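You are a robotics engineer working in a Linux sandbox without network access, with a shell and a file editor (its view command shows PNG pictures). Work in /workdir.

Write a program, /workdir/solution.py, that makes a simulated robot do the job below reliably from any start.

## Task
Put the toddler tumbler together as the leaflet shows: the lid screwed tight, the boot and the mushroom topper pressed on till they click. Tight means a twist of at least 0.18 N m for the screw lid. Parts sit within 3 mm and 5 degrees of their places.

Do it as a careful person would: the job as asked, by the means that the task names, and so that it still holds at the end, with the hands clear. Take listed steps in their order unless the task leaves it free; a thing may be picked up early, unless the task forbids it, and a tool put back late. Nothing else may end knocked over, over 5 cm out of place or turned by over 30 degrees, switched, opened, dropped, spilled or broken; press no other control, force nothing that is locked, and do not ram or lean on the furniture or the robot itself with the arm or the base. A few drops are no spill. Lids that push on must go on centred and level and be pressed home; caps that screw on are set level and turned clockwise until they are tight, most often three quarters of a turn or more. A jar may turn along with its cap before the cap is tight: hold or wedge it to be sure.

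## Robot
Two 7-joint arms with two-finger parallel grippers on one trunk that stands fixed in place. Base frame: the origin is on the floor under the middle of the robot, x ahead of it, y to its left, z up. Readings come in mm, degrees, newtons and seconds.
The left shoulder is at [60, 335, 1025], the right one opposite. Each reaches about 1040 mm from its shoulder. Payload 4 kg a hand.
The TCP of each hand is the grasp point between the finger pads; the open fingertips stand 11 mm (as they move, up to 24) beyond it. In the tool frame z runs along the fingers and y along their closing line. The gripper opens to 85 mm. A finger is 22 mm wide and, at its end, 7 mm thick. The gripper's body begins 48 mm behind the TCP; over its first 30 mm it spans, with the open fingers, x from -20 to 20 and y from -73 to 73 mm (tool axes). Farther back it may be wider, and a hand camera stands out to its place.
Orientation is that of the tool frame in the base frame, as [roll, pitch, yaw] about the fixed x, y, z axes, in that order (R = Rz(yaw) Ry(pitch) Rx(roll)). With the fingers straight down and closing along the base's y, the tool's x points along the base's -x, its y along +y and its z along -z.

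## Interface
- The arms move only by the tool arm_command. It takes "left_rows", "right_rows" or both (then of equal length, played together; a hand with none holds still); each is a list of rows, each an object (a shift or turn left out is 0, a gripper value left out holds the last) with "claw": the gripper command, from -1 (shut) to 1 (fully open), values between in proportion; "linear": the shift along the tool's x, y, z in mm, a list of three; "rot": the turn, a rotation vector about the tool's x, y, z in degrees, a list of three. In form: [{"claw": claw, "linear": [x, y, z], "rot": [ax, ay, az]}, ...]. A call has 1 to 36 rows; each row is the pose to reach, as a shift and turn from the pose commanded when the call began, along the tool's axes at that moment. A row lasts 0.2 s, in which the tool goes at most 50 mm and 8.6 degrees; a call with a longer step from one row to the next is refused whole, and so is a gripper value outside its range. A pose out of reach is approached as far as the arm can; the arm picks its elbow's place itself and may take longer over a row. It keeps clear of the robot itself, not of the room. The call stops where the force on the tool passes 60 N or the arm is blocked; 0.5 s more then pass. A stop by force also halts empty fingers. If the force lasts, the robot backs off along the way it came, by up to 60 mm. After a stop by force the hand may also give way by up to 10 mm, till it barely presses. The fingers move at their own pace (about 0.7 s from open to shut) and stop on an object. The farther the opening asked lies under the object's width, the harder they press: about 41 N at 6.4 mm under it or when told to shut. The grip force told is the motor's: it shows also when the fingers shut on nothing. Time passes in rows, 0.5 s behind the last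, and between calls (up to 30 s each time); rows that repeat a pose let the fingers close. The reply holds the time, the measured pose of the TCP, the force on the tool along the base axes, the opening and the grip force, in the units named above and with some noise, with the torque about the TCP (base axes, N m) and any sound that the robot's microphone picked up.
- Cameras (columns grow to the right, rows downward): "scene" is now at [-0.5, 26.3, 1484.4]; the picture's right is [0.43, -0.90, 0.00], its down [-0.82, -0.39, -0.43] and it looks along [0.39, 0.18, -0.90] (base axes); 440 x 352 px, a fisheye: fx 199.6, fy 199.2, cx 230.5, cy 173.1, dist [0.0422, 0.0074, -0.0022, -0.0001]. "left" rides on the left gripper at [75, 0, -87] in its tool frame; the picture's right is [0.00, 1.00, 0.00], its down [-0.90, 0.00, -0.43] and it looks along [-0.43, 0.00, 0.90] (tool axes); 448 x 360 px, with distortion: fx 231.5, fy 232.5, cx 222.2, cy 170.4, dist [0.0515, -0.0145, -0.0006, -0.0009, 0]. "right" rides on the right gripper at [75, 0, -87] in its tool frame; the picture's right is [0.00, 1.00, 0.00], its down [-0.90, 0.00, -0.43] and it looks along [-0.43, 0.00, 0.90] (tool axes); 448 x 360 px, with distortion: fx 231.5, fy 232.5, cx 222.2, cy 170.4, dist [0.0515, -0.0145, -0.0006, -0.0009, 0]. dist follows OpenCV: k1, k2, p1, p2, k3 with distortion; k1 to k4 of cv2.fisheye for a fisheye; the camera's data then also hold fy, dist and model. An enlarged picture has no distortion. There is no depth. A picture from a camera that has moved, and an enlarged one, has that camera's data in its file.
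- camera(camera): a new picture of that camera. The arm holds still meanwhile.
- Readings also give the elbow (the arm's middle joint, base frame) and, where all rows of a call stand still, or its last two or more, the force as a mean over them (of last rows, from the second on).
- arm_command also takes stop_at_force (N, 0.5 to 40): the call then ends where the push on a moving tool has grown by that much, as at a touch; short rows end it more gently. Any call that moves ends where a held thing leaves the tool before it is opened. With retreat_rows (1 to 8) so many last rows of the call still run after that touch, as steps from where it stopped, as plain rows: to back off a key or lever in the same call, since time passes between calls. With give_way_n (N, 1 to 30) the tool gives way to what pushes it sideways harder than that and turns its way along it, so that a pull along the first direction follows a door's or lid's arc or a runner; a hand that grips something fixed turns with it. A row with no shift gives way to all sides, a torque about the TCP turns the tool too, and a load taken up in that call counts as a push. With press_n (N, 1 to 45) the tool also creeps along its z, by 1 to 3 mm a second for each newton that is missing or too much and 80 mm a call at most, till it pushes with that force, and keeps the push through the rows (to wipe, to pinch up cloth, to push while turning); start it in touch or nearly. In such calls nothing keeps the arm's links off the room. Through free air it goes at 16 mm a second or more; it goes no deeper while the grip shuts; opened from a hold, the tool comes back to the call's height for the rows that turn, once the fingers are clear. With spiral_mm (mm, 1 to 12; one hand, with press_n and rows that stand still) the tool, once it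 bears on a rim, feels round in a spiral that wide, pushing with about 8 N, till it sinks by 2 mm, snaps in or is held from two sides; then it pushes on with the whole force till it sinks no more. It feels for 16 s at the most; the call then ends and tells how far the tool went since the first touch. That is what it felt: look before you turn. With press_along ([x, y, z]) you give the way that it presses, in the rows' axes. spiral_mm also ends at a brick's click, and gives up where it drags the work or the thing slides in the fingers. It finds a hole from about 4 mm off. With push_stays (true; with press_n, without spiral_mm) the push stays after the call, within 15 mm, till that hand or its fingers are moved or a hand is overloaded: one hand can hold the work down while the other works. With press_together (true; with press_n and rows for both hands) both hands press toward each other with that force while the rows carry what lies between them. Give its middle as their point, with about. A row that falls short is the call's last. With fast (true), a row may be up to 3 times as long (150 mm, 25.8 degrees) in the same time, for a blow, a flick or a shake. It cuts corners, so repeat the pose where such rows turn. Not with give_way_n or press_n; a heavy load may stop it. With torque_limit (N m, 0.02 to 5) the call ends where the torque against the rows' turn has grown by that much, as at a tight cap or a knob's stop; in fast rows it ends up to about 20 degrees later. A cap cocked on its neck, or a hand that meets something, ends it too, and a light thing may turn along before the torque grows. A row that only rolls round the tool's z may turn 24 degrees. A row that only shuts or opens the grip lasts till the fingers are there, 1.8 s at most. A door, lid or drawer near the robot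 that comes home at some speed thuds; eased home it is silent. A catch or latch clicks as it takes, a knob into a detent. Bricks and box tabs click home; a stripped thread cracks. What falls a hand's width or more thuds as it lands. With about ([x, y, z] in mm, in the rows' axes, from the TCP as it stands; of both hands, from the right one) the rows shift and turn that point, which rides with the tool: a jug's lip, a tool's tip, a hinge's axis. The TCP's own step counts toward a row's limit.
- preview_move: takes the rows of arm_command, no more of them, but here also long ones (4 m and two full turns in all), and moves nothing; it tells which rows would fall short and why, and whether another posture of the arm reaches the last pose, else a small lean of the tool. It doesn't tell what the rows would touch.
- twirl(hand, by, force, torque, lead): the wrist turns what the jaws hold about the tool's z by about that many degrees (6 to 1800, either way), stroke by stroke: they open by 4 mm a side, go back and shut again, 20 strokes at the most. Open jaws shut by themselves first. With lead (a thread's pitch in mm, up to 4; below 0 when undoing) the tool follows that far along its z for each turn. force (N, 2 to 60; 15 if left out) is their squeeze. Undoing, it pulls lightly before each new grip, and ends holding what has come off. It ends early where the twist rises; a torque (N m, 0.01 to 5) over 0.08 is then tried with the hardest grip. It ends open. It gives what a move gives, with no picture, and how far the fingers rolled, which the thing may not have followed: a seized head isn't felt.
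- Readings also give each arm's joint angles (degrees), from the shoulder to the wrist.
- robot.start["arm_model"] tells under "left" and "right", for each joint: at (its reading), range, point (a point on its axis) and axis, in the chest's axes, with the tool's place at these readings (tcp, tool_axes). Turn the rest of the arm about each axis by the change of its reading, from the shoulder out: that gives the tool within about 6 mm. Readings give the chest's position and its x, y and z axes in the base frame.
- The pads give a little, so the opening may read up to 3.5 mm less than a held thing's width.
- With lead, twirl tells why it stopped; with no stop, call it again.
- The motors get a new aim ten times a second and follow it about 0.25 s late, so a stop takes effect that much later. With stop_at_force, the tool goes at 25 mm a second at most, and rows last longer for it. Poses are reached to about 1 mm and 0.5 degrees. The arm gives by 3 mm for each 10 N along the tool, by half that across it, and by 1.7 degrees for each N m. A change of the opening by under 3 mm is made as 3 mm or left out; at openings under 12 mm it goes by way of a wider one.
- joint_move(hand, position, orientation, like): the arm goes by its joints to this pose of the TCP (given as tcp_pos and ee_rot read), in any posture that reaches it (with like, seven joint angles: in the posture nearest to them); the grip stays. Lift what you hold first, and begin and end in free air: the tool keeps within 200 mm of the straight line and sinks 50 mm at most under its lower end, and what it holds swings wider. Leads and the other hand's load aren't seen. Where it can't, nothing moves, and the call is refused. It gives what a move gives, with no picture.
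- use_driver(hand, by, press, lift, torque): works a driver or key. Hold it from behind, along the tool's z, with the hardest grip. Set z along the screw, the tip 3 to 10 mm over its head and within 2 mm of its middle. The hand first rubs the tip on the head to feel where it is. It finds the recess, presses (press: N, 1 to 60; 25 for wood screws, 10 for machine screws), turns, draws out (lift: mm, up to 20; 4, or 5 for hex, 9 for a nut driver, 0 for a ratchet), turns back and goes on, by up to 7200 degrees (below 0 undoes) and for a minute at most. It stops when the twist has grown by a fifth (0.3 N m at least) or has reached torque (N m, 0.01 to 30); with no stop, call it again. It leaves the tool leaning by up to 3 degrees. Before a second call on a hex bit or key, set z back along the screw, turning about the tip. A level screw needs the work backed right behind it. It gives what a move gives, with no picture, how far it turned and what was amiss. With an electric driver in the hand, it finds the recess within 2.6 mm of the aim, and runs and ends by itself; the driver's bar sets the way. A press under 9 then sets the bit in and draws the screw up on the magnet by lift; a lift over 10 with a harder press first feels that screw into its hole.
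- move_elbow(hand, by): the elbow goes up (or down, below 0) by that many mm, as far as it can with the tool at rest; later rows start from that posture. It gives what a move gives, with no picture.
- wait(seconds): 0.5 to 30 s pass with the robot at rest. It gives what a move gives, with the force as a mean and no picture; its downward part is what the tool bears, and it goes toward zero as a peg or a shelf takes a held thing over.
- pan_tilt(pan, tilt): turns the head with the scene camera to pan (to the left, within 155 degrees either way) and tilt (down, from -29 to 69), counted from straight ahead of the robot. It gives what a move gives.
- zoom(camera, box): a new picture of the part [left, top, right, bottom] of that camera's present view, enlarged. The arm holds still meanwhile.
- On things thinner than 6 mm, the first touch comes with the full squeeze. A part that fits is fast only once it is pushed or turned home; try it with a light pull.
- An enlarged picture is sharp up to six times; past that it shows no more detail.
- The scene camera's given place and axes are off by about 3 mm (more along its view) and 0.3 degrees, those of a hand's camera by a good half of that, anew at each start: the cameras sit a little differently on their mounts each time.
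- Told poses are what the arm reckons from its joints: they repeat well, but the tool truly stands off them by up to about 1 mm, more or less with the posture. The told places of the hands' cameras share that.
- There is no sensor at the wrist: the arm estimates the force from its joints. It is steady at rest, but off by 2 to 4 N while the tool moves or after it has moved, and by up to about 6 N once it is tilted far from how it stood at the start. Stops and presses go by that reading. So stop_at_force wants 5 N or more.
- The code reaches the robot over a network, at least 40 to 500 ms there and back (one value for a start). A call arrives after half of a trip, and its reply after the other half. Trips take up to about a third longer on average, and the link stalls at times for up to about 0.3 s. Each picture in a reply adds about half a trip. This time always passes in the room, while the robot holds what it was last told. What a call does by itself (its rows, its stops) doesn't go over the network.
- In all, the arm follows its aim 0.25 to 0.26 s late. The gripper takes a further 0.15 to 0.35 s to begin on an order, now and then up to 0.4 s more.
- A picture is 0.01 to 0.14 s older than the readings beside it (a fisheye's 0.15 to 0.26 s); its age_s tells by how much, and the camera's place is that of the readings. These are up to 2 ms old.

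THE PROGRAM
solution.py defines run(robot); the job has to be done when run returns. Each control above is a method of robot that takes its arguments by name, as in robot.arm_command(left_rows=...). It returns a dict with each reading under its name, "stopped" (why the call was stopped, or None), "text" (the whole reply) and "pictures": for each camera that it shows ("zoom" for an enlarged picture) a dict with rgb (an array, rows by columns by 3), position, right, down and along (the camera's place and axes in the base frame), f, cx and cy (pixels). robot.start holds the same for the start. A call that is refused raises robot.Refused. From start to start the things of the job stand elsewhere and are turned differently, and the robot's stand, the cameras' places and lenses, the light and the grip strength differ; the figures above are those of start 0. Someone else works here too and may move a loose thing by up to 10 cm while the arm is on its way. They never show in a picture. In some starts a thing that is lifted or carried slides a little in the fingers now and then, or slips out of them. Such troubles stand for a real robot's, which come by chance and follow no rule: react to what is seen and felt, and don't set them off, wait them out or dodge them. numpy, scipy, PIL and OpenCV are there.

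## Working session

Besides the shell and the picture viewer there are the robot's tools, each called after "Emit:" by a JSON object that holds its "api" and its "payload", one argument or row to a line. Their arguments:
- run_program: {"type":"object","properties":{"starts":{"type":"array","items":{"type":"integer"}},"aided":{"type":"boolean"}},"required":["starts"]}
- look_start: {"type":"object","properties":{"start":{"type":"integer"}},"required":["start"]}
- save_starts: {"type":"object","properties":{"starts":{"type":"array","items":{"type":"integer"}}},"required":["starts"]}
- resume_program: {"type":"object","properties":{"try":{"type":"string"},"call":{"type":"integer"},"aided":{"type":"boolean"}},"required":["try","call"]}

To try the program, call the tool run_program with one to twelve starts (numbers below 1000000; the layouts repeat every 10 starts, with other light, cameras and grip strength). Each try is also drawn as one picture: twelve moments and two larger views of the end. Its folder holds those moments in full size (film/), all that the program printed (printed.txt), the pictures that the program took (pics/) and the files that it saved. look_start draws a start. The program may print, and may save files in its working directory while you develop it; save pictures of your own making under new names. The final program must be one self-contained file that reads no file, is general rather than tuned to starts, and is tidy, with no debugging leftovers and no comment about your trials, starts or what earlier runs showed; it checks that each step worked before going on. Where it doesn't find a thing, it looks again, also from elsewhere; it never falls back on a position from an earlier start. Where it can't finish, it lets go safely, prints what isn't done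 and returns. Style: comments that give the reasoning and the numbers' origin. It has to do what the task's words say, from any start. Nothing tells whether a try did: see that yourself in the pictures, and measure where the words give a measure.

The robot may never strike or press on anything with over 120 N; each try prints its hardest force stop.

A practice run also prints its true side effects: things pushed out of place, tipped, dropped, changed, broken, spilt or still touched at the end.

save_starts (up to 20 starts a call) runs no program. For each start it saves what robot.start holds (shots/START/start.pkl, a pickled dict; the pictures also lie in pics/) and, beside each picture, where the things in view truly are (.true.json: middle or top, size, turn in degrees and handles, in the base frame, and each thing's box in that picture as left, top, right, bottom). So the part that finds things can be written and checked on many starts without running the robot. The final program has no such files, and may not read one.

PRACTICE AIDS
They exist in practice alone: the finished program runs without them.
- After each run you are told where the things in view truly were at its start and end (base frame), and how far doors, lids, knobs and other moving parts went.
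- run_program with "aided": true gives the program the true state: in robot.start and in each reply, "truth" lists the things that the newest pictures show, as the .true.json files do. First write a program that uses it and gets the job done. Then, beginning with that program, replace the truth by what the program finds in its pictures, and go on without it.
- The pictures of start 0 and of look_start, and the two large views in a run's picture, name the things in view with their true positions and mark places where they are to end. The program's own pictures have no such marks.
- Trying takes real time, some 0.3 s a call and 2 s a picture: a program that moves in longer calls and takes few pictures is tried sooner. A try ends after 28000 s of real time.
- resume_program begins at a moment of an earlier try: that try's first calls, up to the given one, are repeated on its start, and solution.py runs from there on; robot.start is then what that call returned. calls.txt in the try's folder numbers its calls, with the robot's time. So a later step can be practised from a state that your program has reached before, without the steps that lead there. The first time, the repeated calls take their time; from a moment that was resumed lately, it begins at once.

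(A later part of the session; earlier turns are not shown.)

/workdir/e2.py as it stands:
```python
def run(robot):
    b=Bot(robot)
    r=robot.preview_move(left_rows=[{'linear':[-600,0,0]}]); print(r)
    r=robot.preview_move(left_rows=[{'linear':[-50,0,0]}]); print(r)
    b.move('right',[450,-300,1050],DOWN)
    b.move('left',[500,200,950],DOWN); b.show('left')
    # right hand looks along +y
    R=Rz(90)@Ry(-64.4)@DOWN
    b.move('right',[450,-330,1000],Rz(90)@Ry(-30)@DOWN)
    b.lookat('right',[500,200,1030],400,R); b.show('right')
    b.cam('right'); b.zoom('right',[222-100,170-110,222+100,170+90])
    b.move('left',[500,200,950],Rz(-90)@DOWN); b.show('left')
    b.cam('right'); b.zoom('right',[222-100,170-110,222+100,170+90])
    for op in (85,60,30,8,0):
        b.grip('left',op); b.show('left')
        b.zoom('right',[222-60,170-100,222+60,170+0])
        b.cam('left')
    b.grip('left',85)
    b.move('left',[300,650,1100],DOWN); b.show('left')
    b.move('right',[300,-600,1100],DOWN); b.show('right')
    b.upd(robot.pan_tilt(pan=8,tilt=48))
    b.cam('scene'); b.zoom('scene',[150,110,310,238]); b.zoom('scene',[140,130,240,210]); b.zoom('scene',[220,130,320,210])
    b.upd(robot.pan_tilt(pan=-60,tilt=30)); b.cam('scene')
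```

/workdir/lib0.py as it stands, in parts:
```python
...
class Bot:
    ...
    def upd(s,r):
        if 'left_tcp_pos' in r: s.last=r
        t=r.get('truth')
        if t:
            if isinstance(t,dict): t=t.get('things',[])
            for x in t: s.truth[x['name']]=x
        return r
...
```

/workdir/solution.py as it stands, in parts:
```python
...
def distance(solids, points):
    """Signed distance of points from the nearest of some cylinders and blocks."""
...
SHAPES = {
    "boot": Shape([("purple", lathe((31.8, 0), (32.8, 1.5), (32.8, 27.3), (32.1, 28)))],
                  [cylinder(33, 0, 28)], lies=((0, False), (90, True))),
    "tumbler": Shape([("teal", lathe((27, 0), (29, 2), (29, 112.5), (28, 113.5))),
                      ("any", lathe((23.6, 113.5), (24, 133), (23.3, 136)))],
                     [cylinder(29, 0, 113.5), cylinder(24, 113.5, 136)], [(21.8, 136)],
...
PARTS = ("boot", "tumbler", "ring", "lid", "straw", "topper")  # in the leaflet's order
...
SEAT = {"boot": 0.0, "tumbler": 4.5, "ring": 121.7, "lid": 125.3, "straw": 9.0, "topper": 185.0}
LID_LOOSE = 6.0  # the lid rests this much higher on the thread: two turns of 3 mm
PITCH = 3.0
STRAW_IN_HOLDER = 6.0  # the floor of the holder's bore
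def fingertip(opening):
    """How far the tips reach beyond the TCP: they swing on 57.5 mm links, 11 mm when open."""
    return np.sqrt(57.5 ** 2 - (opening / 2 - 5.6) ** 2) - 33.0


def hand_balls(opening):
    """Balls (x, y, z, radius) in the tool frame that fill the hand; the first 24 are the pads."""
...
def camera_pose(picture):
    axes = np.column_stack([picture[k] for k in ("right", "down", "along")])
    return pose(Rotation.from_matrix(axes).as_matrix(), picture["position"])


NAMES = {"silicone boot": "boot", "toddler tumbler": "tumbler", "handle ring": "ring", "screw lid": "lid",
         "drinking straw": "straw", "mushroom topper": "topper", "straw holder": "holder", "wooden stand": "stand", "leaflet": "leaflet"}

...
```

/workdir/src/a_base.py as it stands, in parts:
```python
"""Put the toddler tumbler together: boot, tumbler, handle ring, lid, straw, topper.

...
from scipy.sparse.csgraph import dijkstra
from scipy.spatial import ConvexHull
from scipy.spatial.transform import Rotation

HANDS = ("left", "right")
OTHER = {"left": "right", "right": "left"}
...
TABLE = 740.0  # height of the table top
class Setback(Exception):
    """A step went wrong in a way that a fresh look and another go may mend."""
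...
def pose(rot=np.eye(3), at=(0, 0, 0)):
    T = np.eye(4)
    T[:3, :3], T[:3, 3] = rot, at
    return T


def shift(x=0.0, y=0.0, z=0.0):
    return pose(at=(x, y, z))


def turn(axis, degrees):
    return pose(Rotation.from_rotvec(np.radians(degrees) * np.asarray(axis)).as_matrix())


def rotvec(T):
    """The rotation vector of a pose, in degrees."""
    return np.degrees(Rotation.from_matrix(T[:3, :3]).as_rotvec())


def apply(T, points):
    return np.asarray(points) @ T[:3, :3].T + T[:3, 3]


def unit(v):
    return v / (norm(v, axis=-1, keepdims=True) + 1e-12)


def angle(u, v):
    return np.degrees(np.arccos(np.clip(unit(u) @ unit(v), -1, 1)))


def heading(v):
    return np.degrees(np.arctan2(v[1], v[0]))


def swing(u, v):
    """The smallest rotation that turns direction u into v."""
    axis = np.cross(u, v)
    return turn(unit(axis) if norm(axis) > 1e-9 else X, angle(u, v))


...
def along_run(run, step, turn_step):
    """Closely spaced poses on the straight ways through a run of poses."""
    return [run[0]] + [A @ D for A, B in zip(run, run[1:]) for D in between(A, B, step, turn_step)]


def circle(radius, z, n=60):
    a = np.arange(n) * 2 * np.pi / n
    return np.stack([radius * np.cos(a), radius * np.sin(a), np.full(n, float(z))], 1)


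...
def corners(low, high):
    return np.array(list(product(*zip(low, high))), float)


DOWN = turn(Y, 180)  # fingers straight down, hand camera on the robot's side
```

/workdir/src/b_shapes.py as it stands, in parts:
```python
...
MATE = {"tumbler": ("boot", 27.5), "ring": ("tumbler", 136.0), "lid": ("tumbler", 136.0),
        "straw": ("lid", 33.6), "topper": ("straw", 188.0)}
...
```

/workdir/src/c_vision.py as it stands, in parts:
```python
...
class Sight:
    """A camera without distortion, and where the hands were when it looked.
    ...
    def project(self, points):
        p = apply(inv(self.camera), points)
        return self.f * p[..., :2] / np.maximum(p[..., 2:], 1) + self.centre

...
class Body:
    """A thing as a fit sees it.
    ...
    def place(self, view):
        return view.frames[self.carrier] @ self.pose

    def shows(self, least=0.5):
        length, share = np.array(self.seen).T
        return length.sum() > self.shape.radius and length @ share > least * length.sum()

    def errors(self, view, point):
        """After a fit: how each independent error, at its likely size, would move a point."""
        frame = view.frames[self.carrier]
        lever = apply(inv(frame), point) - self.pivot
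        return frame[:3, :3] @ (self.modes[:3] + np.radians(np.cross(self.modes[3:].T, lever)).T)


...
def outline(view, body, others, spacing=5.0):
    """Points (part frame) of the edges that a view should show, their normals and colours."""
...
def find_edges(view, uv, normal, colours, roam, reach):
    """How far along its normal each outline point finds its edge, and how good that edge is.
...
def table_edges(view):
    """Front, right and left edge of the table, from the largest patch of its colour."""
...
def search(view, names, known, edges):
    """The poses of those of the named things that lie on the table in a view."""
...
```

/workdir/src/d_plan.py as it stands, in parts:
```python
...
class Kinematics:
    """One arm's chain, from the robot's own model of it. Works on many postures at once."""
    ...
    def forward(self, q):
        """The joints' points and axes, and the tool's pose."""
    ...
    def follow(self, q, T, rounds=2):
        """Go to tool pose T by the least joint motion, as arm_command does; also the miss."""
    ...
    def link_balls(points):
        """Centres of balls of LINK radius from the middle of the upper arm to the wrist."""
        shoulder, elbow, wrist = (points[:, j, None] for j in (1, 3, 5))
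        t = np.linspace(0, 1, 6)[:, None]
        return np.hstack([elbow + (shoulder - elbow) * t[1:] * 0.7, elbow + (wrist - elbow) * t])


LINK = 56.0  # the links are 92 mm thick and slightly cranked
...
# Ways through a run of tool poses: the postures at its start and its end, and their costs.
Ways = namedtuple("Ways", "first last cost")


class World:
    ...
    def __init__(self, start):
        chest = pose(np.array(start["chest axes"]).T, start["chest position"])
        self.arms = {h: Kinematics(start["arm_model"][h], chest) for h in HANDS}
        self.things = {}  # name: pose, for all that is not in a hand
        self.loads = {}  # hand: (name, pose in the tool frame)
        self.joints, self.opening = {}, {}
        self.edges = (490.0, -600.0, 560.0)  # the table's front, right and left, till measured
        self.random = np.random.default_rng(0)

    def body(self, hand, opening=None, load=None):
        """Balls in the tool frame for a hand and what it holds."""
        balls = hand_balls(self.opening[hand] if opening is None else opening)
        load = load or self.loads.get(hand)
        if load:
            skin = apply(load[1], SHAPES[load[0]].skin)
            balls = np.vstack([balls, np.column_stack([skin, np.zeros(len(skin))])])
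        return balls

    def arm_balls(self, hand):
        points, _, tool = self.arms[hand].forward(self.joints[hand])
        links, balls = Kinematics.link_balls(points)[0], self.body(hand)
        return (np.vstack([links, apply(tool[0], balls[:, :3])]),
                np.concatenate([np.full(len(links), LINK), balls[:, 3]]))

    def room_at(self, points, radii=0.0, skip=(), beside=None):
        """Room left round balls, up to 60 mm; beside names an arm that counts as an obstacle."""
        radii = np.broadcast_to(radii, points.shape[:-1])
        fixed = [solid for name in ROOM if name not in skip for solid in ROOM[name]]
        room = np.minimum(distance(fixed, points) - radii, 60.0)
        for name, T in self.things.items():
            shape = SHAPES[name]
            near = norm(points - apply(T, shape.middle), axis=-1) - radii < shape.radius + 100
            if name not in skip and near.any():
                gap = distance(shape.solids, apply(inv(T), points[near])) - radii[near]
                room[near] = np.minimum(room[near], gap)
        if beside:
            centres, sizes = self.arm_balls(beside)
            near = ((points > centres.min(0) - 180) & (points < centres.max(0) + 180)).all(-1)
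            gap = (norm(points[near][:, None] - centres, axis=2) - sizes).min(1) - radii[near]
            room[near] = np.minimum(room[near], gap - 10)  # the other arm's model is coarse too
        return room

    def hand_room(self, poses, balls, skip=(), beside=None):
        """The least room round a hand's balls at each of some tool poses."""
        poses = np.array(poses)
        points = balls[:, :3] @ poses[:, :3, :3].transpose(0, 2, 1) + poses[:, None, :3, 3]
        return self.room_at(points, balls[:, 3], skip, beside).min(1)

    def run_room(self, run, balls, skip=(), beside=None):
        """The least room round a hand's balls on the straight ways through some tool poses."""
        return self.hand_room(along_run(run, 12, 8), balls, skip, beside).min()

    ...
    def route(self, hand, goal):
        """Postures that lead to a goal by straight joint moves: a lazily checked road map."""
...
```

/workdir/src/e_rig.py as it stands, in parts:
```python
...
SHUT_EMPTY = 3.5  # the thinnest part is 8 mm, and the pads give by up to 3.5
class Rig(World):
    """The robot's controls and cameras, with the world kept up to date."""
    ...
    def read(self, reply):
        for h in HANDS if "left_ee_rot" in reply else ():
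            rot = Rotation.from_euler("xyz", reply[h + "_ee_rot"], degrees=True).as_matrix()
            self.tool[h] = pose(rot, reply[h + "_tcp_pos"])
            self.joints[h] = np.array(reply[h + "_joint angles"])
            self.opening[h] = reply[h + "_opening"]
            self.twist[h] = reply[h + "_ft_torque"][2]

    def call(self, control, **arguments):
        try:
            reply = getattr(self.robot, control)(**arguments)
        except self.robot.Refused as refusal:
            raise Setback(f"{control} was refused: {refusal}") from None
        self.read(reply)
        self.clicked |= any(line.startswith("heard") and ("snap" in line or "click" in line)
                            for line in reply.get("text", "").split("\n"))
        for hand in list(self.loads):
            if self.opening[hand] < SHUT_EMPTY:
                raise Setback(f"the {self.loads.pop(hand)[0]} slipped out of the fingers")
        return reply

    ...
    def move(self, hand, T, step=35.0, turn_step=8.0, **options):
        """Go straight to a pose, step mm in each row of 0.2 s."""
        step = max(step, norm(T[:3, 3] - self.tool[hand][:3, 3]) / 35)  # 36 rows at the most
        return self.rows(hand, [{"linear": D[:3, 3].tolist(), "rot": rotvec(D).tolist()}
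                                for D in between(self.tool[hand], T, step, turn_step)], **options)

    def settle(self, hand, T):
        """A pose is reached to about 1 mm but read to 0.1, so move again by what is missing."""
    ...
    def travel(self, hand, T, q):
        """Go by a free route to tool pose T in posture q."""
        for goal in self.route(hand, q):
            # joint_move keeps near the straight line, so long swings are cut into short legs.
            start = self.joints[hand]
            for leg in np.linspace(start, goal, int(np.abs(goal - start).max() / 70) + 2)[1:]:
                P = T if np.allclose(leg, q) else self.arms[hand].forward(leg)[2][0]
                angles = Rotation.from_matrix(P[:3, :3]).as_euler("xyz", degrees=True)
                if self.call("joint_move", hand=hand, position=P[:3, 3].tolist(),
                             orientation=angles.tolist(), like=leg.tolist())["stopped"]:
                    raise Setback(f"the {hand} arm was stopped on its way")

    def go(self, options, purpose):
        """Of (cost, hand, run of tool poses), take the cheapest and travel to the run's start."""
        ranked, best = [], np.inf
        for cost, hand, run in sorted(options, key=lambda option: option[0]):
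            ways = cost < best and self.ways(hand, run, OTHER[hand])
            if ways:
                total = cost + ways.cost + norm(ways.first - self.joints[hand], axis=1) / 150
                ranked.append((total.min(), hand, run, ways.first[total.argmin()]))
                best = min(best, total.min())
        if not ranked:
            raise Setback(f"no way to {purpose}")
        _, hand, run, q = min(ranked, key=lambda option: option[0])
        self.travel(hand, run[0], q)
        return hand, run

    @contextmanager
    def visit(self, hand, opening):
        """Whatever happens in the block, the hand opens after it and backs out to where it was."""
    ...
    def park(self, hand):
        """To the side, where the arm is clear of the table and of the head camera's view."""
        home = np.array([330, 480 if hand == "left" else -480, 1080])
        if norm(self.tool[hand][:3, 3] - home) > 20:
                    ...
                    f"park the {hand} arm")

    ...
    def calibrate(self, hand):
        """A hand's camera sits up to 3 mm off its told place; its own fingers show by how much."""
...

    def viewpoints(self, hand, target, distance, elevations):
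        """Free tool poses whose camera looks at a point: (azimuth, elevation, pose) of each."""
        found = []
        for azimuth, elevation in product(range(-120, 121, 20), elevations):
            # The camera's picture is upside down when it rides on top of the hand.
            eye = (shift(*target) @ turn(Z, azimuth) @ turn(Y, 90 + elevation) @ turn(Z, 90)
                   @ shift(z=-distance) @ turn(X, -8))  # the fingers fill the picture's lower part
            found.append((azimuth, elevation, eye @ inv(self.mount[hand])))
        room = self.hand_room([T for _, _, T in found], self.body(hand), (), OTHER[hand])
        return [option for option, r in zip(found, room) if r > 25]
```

```bash
cd /workdir && python3 - <<'E'
p='src/d_plan.py'; s=open(p).read()
s=s.replace('''        self.joints, self.opening = {}, {}
''','''        self.joints, self.opening = {}, {}
        self.booked = {h: [] for h in HANDS}  # postures that an arm is about to pass through
''')
old=s[s.index('    def arm_balls(self, hand):'):s.index('    def room_at(')]
new='''    def arm_balls(self, hand, later=()):
        """Centres and radii of balls that fill an arm as it stands, and in later postures."""
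        points, _, tools = self.arms[hand].forward([self.joints[hand], *later])
        links, balls = Kinematics.link_balls(points).reshape(-1, 3), self.body(hand)
        return (np.vstack([links] + [apply(T, balls[:, :3]) for T in tools]),
                np.concatenate([np.full(len(links), LINK)] + [balls[:, 3]] * len(tools)))

    def book(self, hand, run):
        """Keep the other arm out of the way of a run that this one is about to make."""
        q, self.booked[hand] = self.joints[hand], []
        for T in along_run(run, 40, 30)[1:]:
            q = self.arms[hand].follow(q, T)[0]
            self.booked[hand].append(q[0])

'''
s=s.replace(old,new)
s=s.replace('''            centres, sizes = self.arm_balls(beside)
            near = ((points > centres.min(0) - 180) & (points < centres.max(0) + 180)).all(-1)
            gap = (norm(points[near][:, None] - centres, axis=2) - sizes).min(1) - radii[near]
''','''            centres, sizes = self.arm_balls(beside, self.booked[beside])
            near = ((points > centres.min(0) - 180) & (points < centres.max(0) + 180)).all(-1)
            gap = (cdist(points[near], centres) - sizes).min(1) - radii[near]
''')
s=s.replace('''        if load:
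            skin = apply(load[1], SHAPES[load[0]].skin)''','''        if load:
            skin = apply(load.pose, SHAPES[load.name].skin)''')
s=s.replace('''    def body(self, hand, opening=None, load=None):
        """Balls in the tool frame for a hand and what it holds."""
        balls = hand_balls(self.opening[hand] if opening is None else opening)
        load = load or self.loads.get(hand)
''','''    def body(self, hand):
        """Balls in the tool frame for a hand and what it holds."""
        balls, load = hand_balls(self.opening[hand]), self.loads.get(hand)
''')
s=s.replace('''# hand: (name, pose in the tool frame)''','''# hand: Load''')
s=s.replace('''Ways = namedtuple("Ways", "first last cost")
''','''Ways = namedtuple("Ways", "first last cost")
Load = namedtuple("Load", "name pose")  # the pose is in the tool frame
''')
open(p,'w').write(s)
p='src/a_base.py'; s=open(p).read()
s=s.replace('from scipy.spatial import ConvexHull\n','from scipy.spatial import ConvexHull\nfrom scipy.spatial.distance import cdist\n')
open(p,'w').write(s)
p='src/e_rig.py'; s=open(p).read()
s=s.replace('self.loads.pop(hand)[0]','self.loads.pop(hand).name')
s=s.replace('''        for goal in self.route(hand, q):
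''','''        self.booked[hand] = []
        for goal in self.route(hand, q):
''')
s=s.replace('''        ranked, best = [], np.inf
        for cost, hand, run in sorted(options, key=lambda option: option[0]):
            ways = cost < best and self.ways(hand, run, OTHER[hand])
            if ways:
                total = cost + ways.cost + norm(ways.first - self.joints[hand], axis=1) / 150
                ranked.append((total.min(), hand, run, ways.first[total.argmin()]))
                best = min(best, total.min())
        if not ranked:
            raise Setback(f"no way to {purpose}")
        _, hand, run, q = min(ranked, key=lambda option: option[0])
        self.travel(hand, run[0], q)
        return hand, run
''','''        least, best = np.inf, None
        for cost, hand, run in sorted(options, key=lambda option: option[0]):
            ways = cost < least and self.ways(hand, run, OTHER[hand])
            if ways:
                total = cost + ways.cost + norm(ways.first - self.joints[hand], axis=1) / 150
                if total.min() < least:
                    least, best = total.min(), (hand, run, ways.first[total.argmin()])
        if best is None:
            raise Setback(f"no way to {purpose}")
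        hand, run, q = best
        self.travel(hand, run[0], q)
        self.book(hand, run)
        return hand, run
''')
i=s.index('    def viewpoints(')
s=s[:i]+'''    def viewpoints(self, hand, target, distances, elevations):
        """Free places to look at a point from: pairs of the line of sight and the tool's pose."""
        eyes = [shift(*target) @ turn(Z, azimuth) @ turn(Y, 90 + elevation) @ turn(Z, 90) @ shift(z=-d)
                for azimuth, elevation, d in product(range(-140, 141, 20), elevations, distances)]
        # The hand rides above its camera, tipped 8 degrees to keep the fingers out of the view.
        tools = [eye @ turn(X, -8) @ inv(self.mount[hand]) for eye in eyes]
        room = self.hand_room(tools, self.body(hand), (), OTHER[hand])
        return [(eye, tool) for eye, tool, r in zip(eyes, tools, room) if r > 25]
'''
open(p,'w').write(s)
E
cat > src/f_handle.py <<'E'


# ---------------------------------------------------------------------- finding and fetching

Grip = namedtuple("Grip", "cost width frame")
BACK = 75.0  # the hand starts this far back along its fingers, where its camera sees the part
SPARE = 18.0  # and opens this much wider than the part


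def pinch(cost, width, past, frame):
    """A grip from a frame's +z side, along its y; the fingertips reach past its origin."""
    return Grip(cost, width, frame @ DOWN @ shift(z=past - fingertip(width)))


def round_grips(width, past, *choices):
    """Grips across a round part: height, the hand's tilt from the part's axis, and cost.

    With a negative tilt the hand's camera rides underneath, and sees more of the seat. The large
    tilts are for a part that has fallen over.
    """
    return [pinch(cost, width, past, shift(z=height) @ turn(Y, tilt)) for height, tilt, cost in choices]


def small_grips(width, past, height):
    return round_grips(width, past, *[(height, tilt, (abs(tilt + 15) / 45) ** 1.5)
                                      for tilt in range(-120, 121, 20)])


def ring_grips():
    """Across a handle: at its root, where the pads just fit, or else where it hangs down."""
    grips = []
    for side, flip in product((0, 180), (0, 180)):
        for tilt in (-120, -90, -70, -55, -40, -25, -10, 10, 25, 40, 55, 70, 90, 120):
            # Flipped, the camera looks away from the ring.
            frame = turn(Z, side) @ shift(x=43.5) @ turn(X, tilt) @ turn(Z, flip)
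            grips.append(pinch((abs(abs(tilt) - 30) / 35) ** 2 + flip / 150, 8.2, 10, frame))
        for tilt in (-90, -70, -50, 50, 70, 90):
            frame = turn(Z, side) @ shift(64, 0, -22) @ turn(Y, -10) @ turn(Z, 90 + flip)
            grips.append(pinch(2.0, 8.2, 10, frame @ turn(Y, tilt)))
    return grips


GRIPS = {
    "boot": small_grips(65, 8, 18),
    # The palm has to clear the mouth, so the steeper grips sit higher.
    "tumbler": round_grips(58, 14, (80, 65, 0), (80, -65, 0.2), (75, 80, 0.5), (100, 50, 0.5),
                           (100, -50, 0.5), (100, 30, 1), (100, -30, 1), (100, 0, 1), (75, 95, 2),
                           (70, 115, 3), (70, -115, 3)),
    "ring": ring_grips(),
    "lid": small_grips(57, 7, 12),
    "straw": round_grips(8, 10, *[(170, tilt, (abs(tilt + 25) / 60) ** 2)
                                  for tilt in (-90, -75, -60, -45, -30, -15, 0, 20, 45, 75, 90)]),
    "topper": small_grips(29, 8, 14),
}
FIXTURES = ("leaflet", "stand", "holder")


def surround(points, margin):
    return corners(points.min(0) - margin, points.max(0) + margin)


def crowding(room):
    return (max(22 - room, 0) / 12) ** 2


class Handler(Rig):
    """Finds things on the table, picks them up and puts them down."""

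    def __init__(self, robot):
        super().__init__(robot)
        self.seated = []  # the parts that make up the cup so far
        self.perched = set()  # parts that rest askew on the cup

    def bodies(self, but=()):
        """All the things as they are taken to be, for a fit to tell what hides what."""
        return ([Body(SHAPES[name], T) for name, T in self.things.items() if name not in but]
                + [Body(SHAPES[load.name], load.pose, None, hand)
                   for hand, load in self.loads.items() if load.name not in but])

    def shift_cup(self, by):
        for name in self.seated + list(self.perched):
            self.things[name] = shift(*by[:2]) @ self.things[name]

    def take_stock(self, view, names):
        """Update the named things from a view. One that doesn't show keeps its last place."""
        known = {load.name: self.tool[hand] @ load.pose for hand, load in self.loads.items()}
        if "tumbler" in self.seated:
            cup = search(view, ["cup"], known, self.edges).get("cup") if "boot" in names else None
            if cup is not None and norm((cup - self.things["boot"])[:2, 3]) > 10:
                self.shift_cup((cup - self.things["boot"])[:3, 3])
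            known.update({name: self.things[name] for name in self.seated + list(self.perched)})
        known.update({name: T for name, T in self.things.items() if name not in names})
        # Plain things come first, as they cover up what might pass for the faint, white lid.
        for name in FIXTURES + ("tumbler", "boot", "ring", "topper", "straw", "lid"):
            if name in names and name not in known:
                if name == "straw" and "holder" in self.things:
                    straw = Body(SHAPES[name], self.things["holder"] @ shift(z=STRAW_IN_HOLDER),
                                 (1, 1, 0, 1, 1, 0))
                    fit([view], [straw])
                    if straw.shows(0.4):
                        known[name] = self.things[name] = straw.pose
                        continue
                for T in search(view, [name], known, self.edges).values():
                    known[name] = self.things[name] = T

    def survey(self, wanted):
        """Look over the table from the head, and with a hand for what is hidden from there."""
        view = self.view("scene", *[corners((470, y - 230, TABLE), (1050, y + 230, TABLE))
                                    for y in (410, 0, -410)])
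        self.edges = table_edges(view)
        self.take_stock(view, FIXTURES + PARTS)
        for x, y in product((600, 800), (0, 260, -260, 460, -460)):
            missing = [name for name in wanted if name not in self.things and not self.holding(name)]
            if not missing:
                break
            options = [(0, hand, [tool]) for hand in HANDS if hand not in self.loads
                       for _, tool in self.viewpoints(hand, (x, y, TABLE), (340,), (55, 70))]
            try:
                hand, _ = self.go(options, "look over the table")
            except Setback:
                continue
            self.take_stock(self.view(hand, shift(x, y, TABLE)[:3, 3] + circle(170, 0)), missing)
            self.park(hand)

    def holding(self, name):
        return next((hand for hand, load in self.loads.items() if load.name == name), None)

    def on_table(self, name):
        return apply(self.things[name], SHAPES[name].points)[:, 2].min() < TABLE + 3

    def look_closely(self, hand, name):
        """Measure a loose part with a hand's camera; tells whether it lay about as thought."""
        old, shape = self.things[name], SHAPES[name]
        view = self.view(hand, surround(apply(old, shape.points), 25))
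        if self.on_table(name):
            others = {other: T for other, T in self.things.items() if other != name}
            new = search(view, [name], others, self.edges).get(name)
        else:
            body = Body(shape, old, (4, 4, 0.5, 0.7, 0.7, 0))
            fit([view], [body] + self.bodies([name]))
            new = body.pose if body.shows() else None
        if new is None:
            del self.things[name]
            self.perched.discard(name)
            raise Setback(f"the {name} is no longer where it was")
        by = (apply(new, shape.middle) - apply(old, shape.middle)) * (1, 1, 0)
        same = norm(by) < 15 and norm(rotvec(inv(old) @ new)) < 12
        if same and name not in self.perched:
            # That much is the head camera's error, and the neighbours share it.
            self.offset["scene"] += by @ camera_pose(self.lens["scene"])[:3, :3]
            for other in self.things:
                if other not in self.seated or len(self.seated) == 1:
                    self.things[other] = shift(*by) @ self.things[other]
        self.things[name] = new
        return same

    def picks(self, name, grip, lift):
        """The free ways to take a part with a grip: (cost, [start, grip, lifted] tool poses)."""
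        T, shape = self.things[name], SHAPES[name]
        shut, wide = hand_balls(grip.width), hand_balls(grip.width + SPARE)
        level = heading(T[2])  # the spin about the part's axis that makes the closing line level
        spins = ((0,) if name == "ring" else range(0, 360, 20) if abs(T[2, 2]) > 0.95
                 else (level, level + 180))
        for spin in spins:
            tool = T @ turn(Z, spin) @ grip.frame
            # The fingertips reach farthest when shut, and stay 1.5 mm over the table.
            rise = max(TABLE + 1.5 - (apply(tool, shut[:, :3])[:, 2] - shut[:, 3]).min(), 0)
            tool = shift(z=rise) @ tool
            run = [tool @ shift(z=-BACK), tool, shift(z=lift) @ tool]
            if rise > 8.5 or (distance(shape.solids, apply(inv(T) @ tool, wide[:, :3])) < wide[:, 3] + 1).any():
                continue
            room = self.run_room(run, wide, (name, "table"))
            if room > 2.5:
                yield crowding(room) + rise / 5 + (angle(tool[:3, 2], -Z) / 60) ** 4, run

    def placings(self, name, held, width, goals, rise):
        """The free ways to set a load down: (cost, [above, down, backed off] tool poses)."""
        wide = hand_balls(width + SPARE)
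        for cost, goal in goals:
            tool = goal @ inv(held)
            run = [shift(z=rise) @ tool, tool, tool @ shift(z=-BACK)]
            if self.hand_room(run[1:], wide, self.things).min() > 2:
                room = self.run_room(run, wide, (name, "table"))
                if room > 2:
                    yield cost + crowding(room), run

    def plan(self, name, goals, rise):
        """The hand, run and posture that best suit both the picking and one of the goals."""
        skin = apply(self.things[name], SHAPES[name].skin)
        lift = next((z for z in (45, 75, 110) if self.room_at(skin + z * Z, skip=[name]).min() > 22), 200)
        least, best = np.inf, None
        for grip in sorted(GRIPS[name], key=lambda grip: grip.cost):
            picks = list(self.picks(name, grip, lift)) if grip.cost < least else []
            held = inv(turn(Z, 0 if name == "ring" else 90) @ grip.frame)
            placings = list(self.placings(name, held, grip.width, goals, rise)) if picks else []
            for hand in set(HANDS) - set(self.loads) if placings else ():
                ends = []
                for options in (picks, placings):
                    options = [(cost, run, self.ways(hand, run)) for cost, run in options
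                               if grip.cost + cost < least]
                    ends.append([(cost + c, run, first, last) for cost, run, ways in options if ways
                                 for first, last, c in zip(*ways)])
                    if not ends[0]:
                        break
                if all(ends):
                    (pick_cost, runs, firsts, lasts), (place_cost, _, arrivals, _) = (zip(*e) for e in ends)
                    # The less the joints turn with the load, the shorter and lower its way.
                    total = (np.add.outer(pick_cost, place_cost) + cdist(lasts, arrivals) / 150).min(1)
                    total += grip.cost + norm(firsts - self.joints[hand], axis=1) / 500
                    if total.min() < least:
                        i = total.argmin()
                        least, best = total[i], (hand, grip.width, runs[i], firsts[i])
        return best

    def fetch(self, name, goals, rise):
        """Pick a part up in a way that lets it go to one of the goals; False if there is none."""
        for _ in range(3):
            plan = self.plan(name, goals, rise)
            if plan is None:
                return False
            hand, width, (start, tool, lifted), q = plan
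            self.park(OTHER[hand])
            self.grip(hand, width + SPARE)
            self.travel(hand, start, q)
            grip = inv(self.things[name]) @ tool
            if self.look_closely(hand, name):
                self.take(hand, name, width, self.things[name] @ grip, (lifted - tool)[2, 3])
                return True
        raise Setback(f"the {name} keeps moving")

    def take(self, hand, name, width, tool, lift):
        with self.visit(hand, width + SPARE):
            self.move(hand, tool @ shift(z=-40), 20)
            self.move(hand, tool, 4, stop_at_force=9)
            if norm((self.tool[hand] - tool)[:3, 3]) > 4:
                raise Setback(f"the fingers met something on their way to the {name}")
            self.grip(hand, 0)
            # The pads give by up to 3.5 mm, and a rod that lies askew reads wider.
            if not max(0.55 * width, SHUT_EMPTY) < self.opening[hand] < width + 5:
                raise Setback(f"the fingers didn't close on the {name}")
            held = inv(self.tool[hand]) @ self.things.pop(name)
            if name != "ring":
                # The fingers centre a round part; its x is taken along their closing line.
                held = shift(y=-held[1, 3]) @ held @ turn(Z, heading(held[1]))
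            self.loads[hand] = Load(name, held)
            self.perched.discard(name)
            self.move(hand, shift(z=lift) @ self.tool[hand], 12)

    def carry(self, hand, goals, rise):
        """Bring a load over the best of its goals; gives the run down and back off."""
        name, held = self.loads[hand]
        return self.go([(cost, hand, run) for cost, run in
                        self.placings(name, held, self.opening[hand], goals, rise)],
                       f"bring the {name} to its place")[1]

    def lower(self, hand, tool):
        """Go down to a tool pose and 3 mm on, or till something bears; tells the height left."""
        end = shift(z=-3) @ tool
        while (self.tool[hand] - end)[2, 3] > 1.5:
            # In short stretches, each from the measured pose, so that no drift adds up. The
            # force is off by up to 4 N in motion, and the stop comes 0.25 s late.
            left = max((self.tool[hand] - end)[2, 3] - 45, 0)
            if self.move(hand, shift(z=left) @ end, 2, stop_at_force=7) or not left:
                break
        return (self.tool[hand] - tool)[2, 3]

    def release(self, hand):
        name, held = self.loads.pop(hand)
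        self.things[name] = self.tool[hand] @ held
        self.grip(hand, self.opening[hand] + SPARE)
        self.move(hand, self.tool[hand] @ shift(z=-BACK), 15)
        self.booked[hand] = []

    def site_cost(self, name, places):
        """How badly places on the table suit the work: for reach, and for room all round."""
        near, far = np.sort([norm(places[:, :2] - arm.shoulder[:2], axis=1)
                             for arm in self.arms.values()], axis=0)
        # An upright hand over the topper reaches 670 mm from its shoulder.
        faults = [(near - 630) / 25, (far - 700) / 40, (self.edges[0] + 90 - places[:, 0]) / 25]
        for other, T in self.things.items():
            if other != name:
                tall = other in ("straw", "stand", "leaflet")
                gap = distance(SHAPES[other].solids, apply(inv(T), places + 20 * Z))
                faults.append(((130 if tall else 70) - gap) / (30 if tall else 20))
        return (np.maximum(faults, 0) ** 2).sum(0)

    def clear_spots(self, name):
        """Goals for putting a part down on the table, upright if it can stand."""
        places = np.array(list(product(range(520, 701, 15), range(-240, 241, 15), [TABLE])))
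        costs = self.site_cost(name, places) + norm(places[:, :2] - (590, 0), axis=1) / 300
        rests = [T for T, _ in SHAPES[name].rests]
        rest = next((T for T in rests if T[2, 2] > 0.99), rests[0])
        return [(costs.min(), shift(*places[costs.argmin(), :2]) @ turn(Z, yaw) @ rest @ turn(Z, spin))
                for yaw in range(0, 360, 20) for spin in ((0,) if rest[2, 2] > 0.99 else (0, 180))]

    def put_down(self, hand):
        self.lower(hand, self.carry(hand, self.clear_spots(self.loads[hand].name), 40)[1])
        self.release(hand)

    def relocate(self, name):
        if not self.holding(name) and not self.fetch(name, self.clear_spots(name), 40):
            raise Setback(f"neither hand can get at the {name}")
        self.put_down(self.holding(name))
E
cat > src/g_job.py <<'E'


# ----------------------------------------------------------------------------------- the job

GAP = 12.0  # a part is lined up this far over the mouth of its mate
APPROACH = 30.0  # and arrives this much higher still
IN_HAND = (2.5, 0.7, 2.5, 1.5, 4, 1.5)  # a load shifts along the pads and turns between them
TIGHT = 0.4  # twice the twist asked for, as the wrist's estimate is off by up to 0.2 N m


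class Job(Handler):
    def __init__(self, robot):
        super().__init__(robot)
        self.done = []
        self.watcher = None  # the hand whose camera is trained on the cup

    def seat(self, name):
        """Where a part rests when it has just been put on, before it is pressed or screwed."""
        base = self.things["boot"][:2, 3]
        return shift(*base, TABLE + SEAT[name] + LID_LOOSE * (name == "lid"))

    def mouth(self, name):
        mate, height = MATE[name]
        return apply(self.things[mate], height * Z)

    def rise(self, name):
        return self.mouth(name)[2] + GAP + APPROACH - self.seat(name)[2, 3]

    def seats(self, name):
        """Goals for a part on the cup. The ring's handles must leave a way to hold the tumbler."""
        goals = [(0, self.seat(name) @ turn(Z, yaw)) for yaw in range(0, 360, 20)]
        if name != "ring":
            return goals
        costs = [min((cost + ways.cost.min() for cost, hand, run in self.holds(T, (0,))
                      for ways in [self.ways(hand, run)] if ways), default=np.inf) for _, T in goals[:9]]
        return [(cost - min(costs), T) for cost, (_, T) in zip(2 * costs, goals) if cost < np.inf]

    # Lining a part up.

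    def watch(self, hand, point, across, bodies):
        """Train a hand's camera on a point, to see some bodies there and along a direction."""
        options, balls = [], self.arm_balls(OTHER[hand])
        balls = balls[0][balls[1] > 0], balls[1][balls[1] > 0]
        for eye, tool in self.viewpoints(hand, point, (200, 270), (15, 30, 45)):
            sight = Sight(eye, 2 * norm(eye[:3, 3] - point), (100, 80), (200, 160), self.tool, balls)
            shown = [len(outline(sight, body, bodies)[0]) for body in bodies if body.doubt]
            cost = 3 * (unit(eye[:2, 2]) @ across) ** 2 + norm(eye[:3, 3] - point) / 200 - eye[2, 2]
            options.append((cost, shown, tool))
        most = np.max([shown for _, shown, _ in options], axis=0) + 1 if options else 1
        self.go([(cost + 3 * (1 - min(shown / most)), hand, [tool]) for cost, shown, tool in options],
                "look at the cup")
        self.watcher = hand

    def measure(self, hand, good):
        """Fit a load and its mate in pictures from both hands, till their offset is sure."""
        name, held = self.loads[hand]
        mate, mouth, other = MATE[name][0], self.mouth(name), OTHER[hand]
        points = np.vstack([apply(self.tool[hand] @ held, SHAPES[name].skin),
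                            apply(self.things[mate], SHAPES[mate].skin)])
        foot = (self.tool[hand] @ held)[2, 3]
        region = surround(points[(points[:, 2] > mouth[2] - 45) & (points[:, 2] < foot + 55)], 10)
        views = [self.view(hand, region, doubt=0.5)]
        if self.watcher == other:
            views.append(self.view(other, region, doubt=1.5))
        while True:
            lean = 1.0 * (mate == "straw")
            load = Body(SHAPES[name], held, IN_HAND, hand)
            seat = Body(SHAPES[mate], self.things[mate], (3, 3, 0.5, lean, lean, 0))
            bodies = [load, seat] + self.bodies([name, mate])
            fit(views, bodies)
            offset = load.errors(views[0], mouth) - seat.errors(views[0], mouth)
            directions, doubts, _ = np.linalg.svd(offset[:2])
            if len(views) == 4 or len(views) > 1 and doubts[0] < good:
                break
            self.watch(other, (mouth + (self.tool[hand] @ held)[:3, 3]) / 2, directions[:, 0], bodies)
            views.append(self.view(other, region, doubt=1.5))
        if not load.shows():
            raise Setback(f"the {name} has shifted in the fingers")
        if not seat.shows():
            raise Setback(f"the {mate} isn't where it was")
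        self.loads[hand] = Load(name, load.pose)
        if mate != "straw":
            self.shift_cup((seat.pose - self.things[mate])[:3, 3])
        self.things[mate] = seat.pose

    def upright(self, hand, height):
        """The tool pose that holds a load upright, on its mate's axis, at a height."""
        name, held = self.loads[hand]
        now = self.tool[hand] @ held
        return shift(*self.mouth(name)[:2], height) @ swing(now[:3, 2], Z) @ pose(now[:3, :3]) @ inv(held)

    def line_up(self, hand):
        name = self.loads[hand].name
        for round_ in range(5):
            self.measure(hand, 0.35 if round_ else 1.0)
            tool = self.upright(hand, self.mouth(name)[2] + GAP)
            held = self.loads[hand].pose
            miss = inv(self.tool[hand] @ held) @ tool @ held
            self.settle(hand, tool)
            if norm(miss[:2, 3]) < 1.0 and abs(miss[2, 3]) < 3 and norm(rotvec(miss)) < 2:
                return
        raise Setback(f"the {name} won't line up")

    def inspect(self, name, T):
        """Measure a part that should be about at pose T on the cup, from where the hands are."""
        points = apply(T, SHAPES[name].skin)
        body = Body(SHAPES[name], T, (2, 2, 2, 2, 2, 4 * (name == "ring")))
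        fit([self.view(hand, surround(points[points[:, 2] > points[:, 2].max() - 90], 12), doubt=0.7)
             for hand in HANDS], [body] + self.bodies([name]))
        return body.pose if body.shows() else None

    def sits(self, name, T):
        miss = inv(self.seat(name)) @ T
        return norm(miss[:2, 3]) < 5 and -2.5 - LID_LOOSE < miss[2, 3] < 4.5 and angle(T[:3, 2], Z) < 6

    def insert(self, name):
        hand = self.holding(name)
        self.park(OTHER[hand])
        self.watcher = None
        self.carry(hand, self.seats(name), self.rise(name))
        self.clicked = False
        for _ in range(3):
            self.line_up(hand)
            above = self.tool[hand]
            if self.lower(hand, self.upright(hand, self.seat(name)[2, 3])) < 4:
                break
            self.move(hand, above, 8)
        else:
            raise Setback(f"the {name} doesn't go on")
        self.release(hand)
        T = self.inspect(name, self.things[name])
        if T is None:
            del self.things[name]
            raise Setback(f"the {name} didn't stay on")
        self.things[name] = T
        if not self.sits(name, T):
            self.perched.add(name)
            raise Setback(f"the {name} sits askew")
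        self.seated.append(name)

    # Making it fast.

    def overhead(self, hands, height, opening, turns=(0,)):
        """Runs for an upright hand that comes down the cup's axis, and turns there."""
        balls, options = hand_balls(opening), []
        for yaw in range(0, 360, 15):
            tool = shift(*self.things["boot"][:2, 3], height) @ turn(Z, yaw) @ DOWN
            run = [shift(z=45) @ tool] + [tool @ turn(Z, by) for by in turns]
            for hand in hands:
                room = self.run_room(run, balls, self.seated, OTHER[hand])
                if room > 0:
                    options.append((crowding(room), hand, run))
        return options

    def recentre(self, hand, name):
        """Measure a seated part with one hand's camera; gives how far it is from where it was."""
        points = apply(self.things[name], SHAPES[name].skin)
        view = self.view(hand, surround(points[points[:, 2] > points[:, 2].max() - 80], 15))
        body = Body(SHAPES[name], self.things[name], (3, 3, 0.3, 0, 0, 0))
        fit([view], [body] + self.bodies([name]))
        if not body.shows():
            raise Setback(f"the {name} isn't where it was")
        self.shift_cup((body.pose - self.things[name])[:3, 3])

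    def press(self, name):
        """Press a part home with the fingertips, straight down, till it clicks."""
        if self.clicked:
            return
        # The tips stand on the tumbler's rim (radius 20 to 24), or shut on the topper's crown.
        opening, top = (37.0, 136.0) if name == "tumbler" else (0.0, 27.0)
        height = TABLE + SEAT[name] + top + fingertip(opening)
        for hand in HANDS:
            self.park(hand)
        hand, run = self.go(self.overhead(HANDS, height, opening), f"press the {name}")
        self.recentre(hand, name)
        tool = pose(run[1][:3, :3], (*apply(self.things[name], top * Z)[:2], height))
        with self.visit(hand, opening):
            self.settle(hand, shift(z=8) @ tool)
            self.lower(hand, tool)
            for force in (20, 30, 38, 45):
                self.rows(hand, [{}] * 8, press_n=force)
                if self.clicked:
                    return
        raise Setback(f"the {name} didn't click")

    def holds(self, ring, skews=(-15, 0, 15)):
        """Runs for a hand that takes the tumbler from the side, between the ring's handles."""
        things, self.things = self.things, {**self.things, "ring": ring}
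        options, balls = [], hand_balls(70)
        for side, skew, (height, dip) in product((90, -90), skews, ((50, 15), (65, 8), (80, 0), (80, 12))):
            frame = shift(*ring[:2, 3], TABLE + height) @ turn(Z, heading(ring[:, 0]) + side + skew)
            tool = pinch(0, 58, 12, frame @ turn(Y, 90 - dip)).frame
            run = [tool @ shift(z=-BACK), tool]
            room = self.run_room(run, balls, ("tumbler", "boot", "lid"))
            # Its camera has to stay under the hand that turns the lid.
            crown = apply(tool, (80, 0, -94))[2] - TABLE
            if room > 3:
                options += [(crowding(room) + max(crown - 140, 0) / 25, hand, run) for hand in HANDS]
        self.things = things
        return options

    def screw(self):
        """One hand holds the tumbler while the other turns the lid, in strokes, till it is tight."""
        for hand in HANDS:
            self.park(hand)
        holder, run = self.go(self.holds(self.things["ring"]), "hold the tumbler")
        grip = inv(self.seat("tumbler")) @ run[1]
        self.recentre(holder, "tumbler")
        with self.visit(holder, 70):
            if self.move(holder, self.seat("tumbler") @ grip, 4, stop_at_force=9):
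                raise Setback("the holding hand met something")
            self.grip(holder, 0)
            if abs(self.opening[holder] - 58) > 4:
                raise Setback("the tumbler isn't held")
            self.booked[holder] = []
            stroke, tool = 90, pinch(0, 57, 7, self.things["lid"] @ shift(z=12)).frame
            hand, run = self.go(self.overhead([OTHER[holder]], tool[2, 3] - LID_LOOSE / 2, 68, (0, stroke)),
                                "turn the lid")
            self.recentre(hand, "lid")
            with self.visit(hand, 68):
                self.turn_lid(hand, pose(run[1][:3, :3], (*self.things["lid"][:2, 3], tool[2, 3])), stroke)

    def turn_lid(self, hand, tool, stroke):
        for _ in range(16):
            self.move(hand, tool, 10, 22)
            self.settle(hand, tool)
            # Asked 3 mm under the lid's width, the pads slip at a twist that does no harm.
            self.grip(hand, 54)
            begin, rest = self.tool[hand], self.twist[hand]
            self.move(hand, begin @ shift(z=PITCH * stroke / 360) @ turn(Z, stroke), 10, 10, torque_limit=0.6)
            twist = self.twist[hand] - rest
            down = shift(z=-PITCH * rotvec(inv(begin) @ self.tool[hand])[2] / 360)
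            self.grip(hand, 68)
            if twist > TIGHT:
                self.things["lid"] = self.seat("lid") @ shift(z=-LID_LOOSE)
                return
            tool, self.things["lid"] = down @ tool, down @ self.things["lid"]
        raise Setback("the lid doesn't get tight")

    # The whole.

    def install(self, name):
        if name in ("boot", "tumbler") and (
                self.holding("boot") or self.site_cost("boot", self.things["boot"][None, :3, 3])[0] > 1.5):
            self.relocate("boot")
        if name == "boot":
            self.seated.append(name)
            return
        if not self.holding(name) and not self.fetch(name, self.seats(name), self.rise(name)):
            self.relocate(name)
            raise Setback(f"the {name} had to be laid down afresh")
        self.insert(name)

    def step(self, name):
        if name not in self.seated:
            wanted = (FIXTURES + PARTS) if name == "boot" else (name, "boot")
            self.survey(wanted)
            for part in (name, "boot"):
                if part not in self.things and not self.holding(part):
                    raise Setback(f"the {part} can't be found")
            self.install(name)
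        if name == "lid":
            self.screw()
        elif name in ("tumbler", "topper"):
            self.press(name)
        self.done.append(name)

    def prepare(self):
        # Till the survey, the tallest thing might stand anywhere: so straight up first.
        for hand in HANDS:
            self.park(hand)
        self.call("pan_tilt", pan=0, tilt=48)
        self.lens["scene"] = self.call("camera", camera="scene")["pictures"]["scene"]
        for hand in HANDS:
            self.calibrate(hand)

    def run(self):
        self.prepare()
        setbacks = 0
        while len(self.done) < len(PARTS) and setbacks < 4:
            try:
                for hand in HANDS:
                    if hand not in self.loads:
                        self.park(hand)
                self.step(PARTS[len(self.done)])
            except Setback as setback:
                setbacks += 1
                print("Setback:", setback)
        for hand in HANDS:
            self.park(hand)
        print("done:", self.done)


def run(robot):
    Job(robot).run()
E
cat > dev_hooks.py <<'E'


# ============================================================ development hooks (not shipped)
import time as _t, traceback as _tb, builtins as _bi, pickle as _pk, os as _os
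np.set_printoptions(precision=2, suppress=True, linewidth=200)
_LOG = open('log.txt', 'w', buffering=1)
def log(*a): _LOG.write(' '.join(map(str, a)) + '\n')
def print(*a): log('PRINT', *a); _bi.print(*a)
_NAMES = {"silicone boot": "boot", "toddler tumbler": "tumbler", "handle ring": "ring", "screw lid": "lid",
         "drinking straw": "straw", "mushroom topper": "topper", "straw holder": "holder", "wooden stand": "stand", "leaflet": "leaflet"}
_S = {'n': 0, 'time': 0, 'truth': {}, 'pic': 0, 'depth': 0, 'fits': None, 'job': None}
def _mid(name, T): return apply(T, (0, 0, -34) if name == 'ring' else SHAPES[name].middle)
def _tr(name):
    t = _S['truth'].get(name)
    return '' if not t else f"TRUE {t['centre']} tilt {t['tilt']} yaw {t['yaw']}"
_call = Rig.call
def call(self, control, **a):
    _S['n'] += 1; _S['job'] = self
    orig = getattr(self.robot, control)
    class R:
        Refused = self.robot.Refused
    box = {}
    def wrapped(**kw):
        box['r'] = orig(**kw); return box['r']
    robot, self.robot = self.robot, R
    setattr(R, control, staticmethod(wrapped))
    try:
        return _call(self, control, **a)
    finally:
        self.robot = robot
        r = box.get('r') or {}
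        for t in r.get('truth') or []:
            n = _NAMES.get(t['name'])
            if n:
                o = _S['truth'].get(n)
                if o and norm(np.subtract(o['centre'], t['centre'])) > 6 and n not in [l.name for l in self.loads.values()] and n not in self.seated:
                    log('      !! moved', n, o['centre'], '->', t['centre'], t['tilt'])
                _S['truth'][n] = t
        if 'left_tcp_pos' in r:
            _S['time'] = r['time_s']
            h = a.get('hand') or ('left' if 'left_rows' in a else 'right')
            ex = [x for x in r['text'].split('\n') if x.startswith(('heard', 'left the', 'went'))]
            opts = {k: v for k, v in a.items() if k not in ('left_rows', 'right_rows', 'hand', 'position', 'orientation', 'like')}
            rows = a.get(h + '_rows')
            what = '' if rows is None else f"claw{(rows[0]['claw']+1)*42.5:.0f}" if 'claw' in rows[0] else f"x{len(rows)}"
            log(f"      #{_S['n']} {r['time_s']} {control[:5]} {h[0]} {what} {opts or ''} p{r[h+'_tcp_pos']} F{r[h+'_contact_force']} T{r[h+'_ft_torque'][2]}/{r[OTHER[h]+'_ft_torque'][2]} op{r[h+'_opening']}/{r[h+'_grip_force']}", (r['stopped'] or '')[:110], *ex)
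Rig.call = call
_fit = fit
def fit(views, bodies):
    start = [b.pose for b in bodies]
    _fit(views, bodies)
    _S['fits'] = (views, bodies, start)
def _draw(tag):
    views, bodies, start = _S['fits']
    ims = []
    for view in views:
        im = view.rgb.copy()
        for b in bodies:
            if b.doubt is None: continue
            pts, n, c = outline(view, b, bodies)
            if len(pts) < 4: continue
            uv = view.project(apply(b.place(view), pts)); miss, sc = find_edges(view, uv, n, c, 0, 2.5)
            for p, m, s in zip(uv, miss, sc):
                cv2.circle(im, tuple(p.round().astype(int).tolist()), 1, (0, 255, 0) if s > .15 and abs(m) < 1.5 else (255, 0, 255), -1)
        ims.append(cv2.resize(im, (448, 360)))
    _S['pic'] += 1
    cv2.imwrite(f"v{_S['pic']:03d}_{tag}.jpg", np.hstack(ims)[:, :, ::-1])
    with open(f"v{_S['pic']:03d}_{tag}.pkl", 'wb') as f:
        nm = {id(s): n for n, s in SHAPES.items()}
        _pk.dump(([(v.rgb, v.camera, v.f, v.centre, v.frames, v.balls, v.doubt) for v in views],
                  [(nm.get(id(b.shape)), p, b.doubt, b.carrier) for b, p in zip(bodies, start)], dict(_S['truth'])), f)
    for b, p in zip(bodies, start):
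        if b.doubt is not None:
            n = nm.get(id(b.shape)); P = b.place(views[0])
            if n in _NAMES.values():
                log(f"    v{_S['pic']} {n} mid {_mid(n, P)} tilt {angle(P[:3,2], Z):.1f} moved {apply(b.pose, b.shape.middle) - apply(p, b.shape.middle)} rot {rotvec(b.pose @ inv(p))} seen {np.array(b.seen).round(2).tolist()}", _tr(n))
def _wrap(cls, name, after=None):
    f = getattr(cls, name, None)
    if f is None: return
    def g(self, *a, **k):
        t0 = _t.process_time(); _S['fits'] = None
        log(' ' * _S['depth'] + f">{name}", *[x for x in a if isinstance(x, (str, int, float))], f"t={_S['time']} #{_S['n']}")
        _S['depth'] += 1; r = None
        try:
            r = f(self, *a, **k); return r
        finally:
            _S['depth'] -= 1
            if after: after(self, r, *a)
            if _t.process_time() - t0 > 3: log(' ' * _S['depth'] + f"<{name} cpu {_t.process_time() - t0:.1f}")
    setattr(cls, name, g)
def _pic(tag): return lambda self, r, *a: _S['fits'] and _draw(tag)
def _after_survey(self, r, *a):
    log('   ', ' | '.join(f"{n} {_mid(n, T).round().astype(int).tolist()}" + (f" e{(_mid(n, T) - _S['truth'][n]['centre']).round().astype(int).tolist()}" if n in _S['truth'] and n != 'leaflet' else '') for n, T in self.things.items()), np.round(self.edges))
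def _after_plan(self, r, name, *a):
    if r:
        G = inv(self.things[name]) @ r[2][1]
        log('    plan', r[0], 'tool z', r[2][1][:3, 2], 'in part: z', G[:3, 2], 'x', G[:3, 0], 'at', G[:3, 3], 'lift', (r[2][2] - r[2][1])[2, 3].round(), 'q', r[3].round())
    else: log('    NO PLAN')
for _n in ('step', 'fetch', 'take', 'carry', 'insert', 'press', 'screw', 'relocate', 'put_down', 'release', 'lower', 'watch', 'straighten', 'recover'): _wrap(Job, _n)
for _n in ('measure', 'inspect', 'recentre', 'look_closely'): _wrap(Job, _n, _pic(_n))
_wrap(Job, 'survey', _after_survey); _wrap(Job, 'plan', _after_plan)
_run = run
def run(robot):
    t0 = _t.time()
    try: _run(robot)
    except Exception: log(_tb.format_exc()); _bi.print('CRASH', _tb.format_exc()[-400:])
    log('real', round(_t.time() - t0), 'cpu', round(_t.process_time()), 'sim', _S['time'], 'calls', _S['n'])
E
cat > build.sh <<'E'
#!/bin/bash
# ./build.sh -> dev build; ./build.sh final -> clean build; extra files are appended to a dev build
cd /workdir
cat src/[a-z]_*.py > solution.py
if [ "$1" != final ]; then cat dev_hooks.py "$@" >> solution.py; fi
python3 -m py_compile solution.py && wc -l solution.py
E
chmod +x build.sh; ./build.sh
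```

```text
1722 solution.py
```

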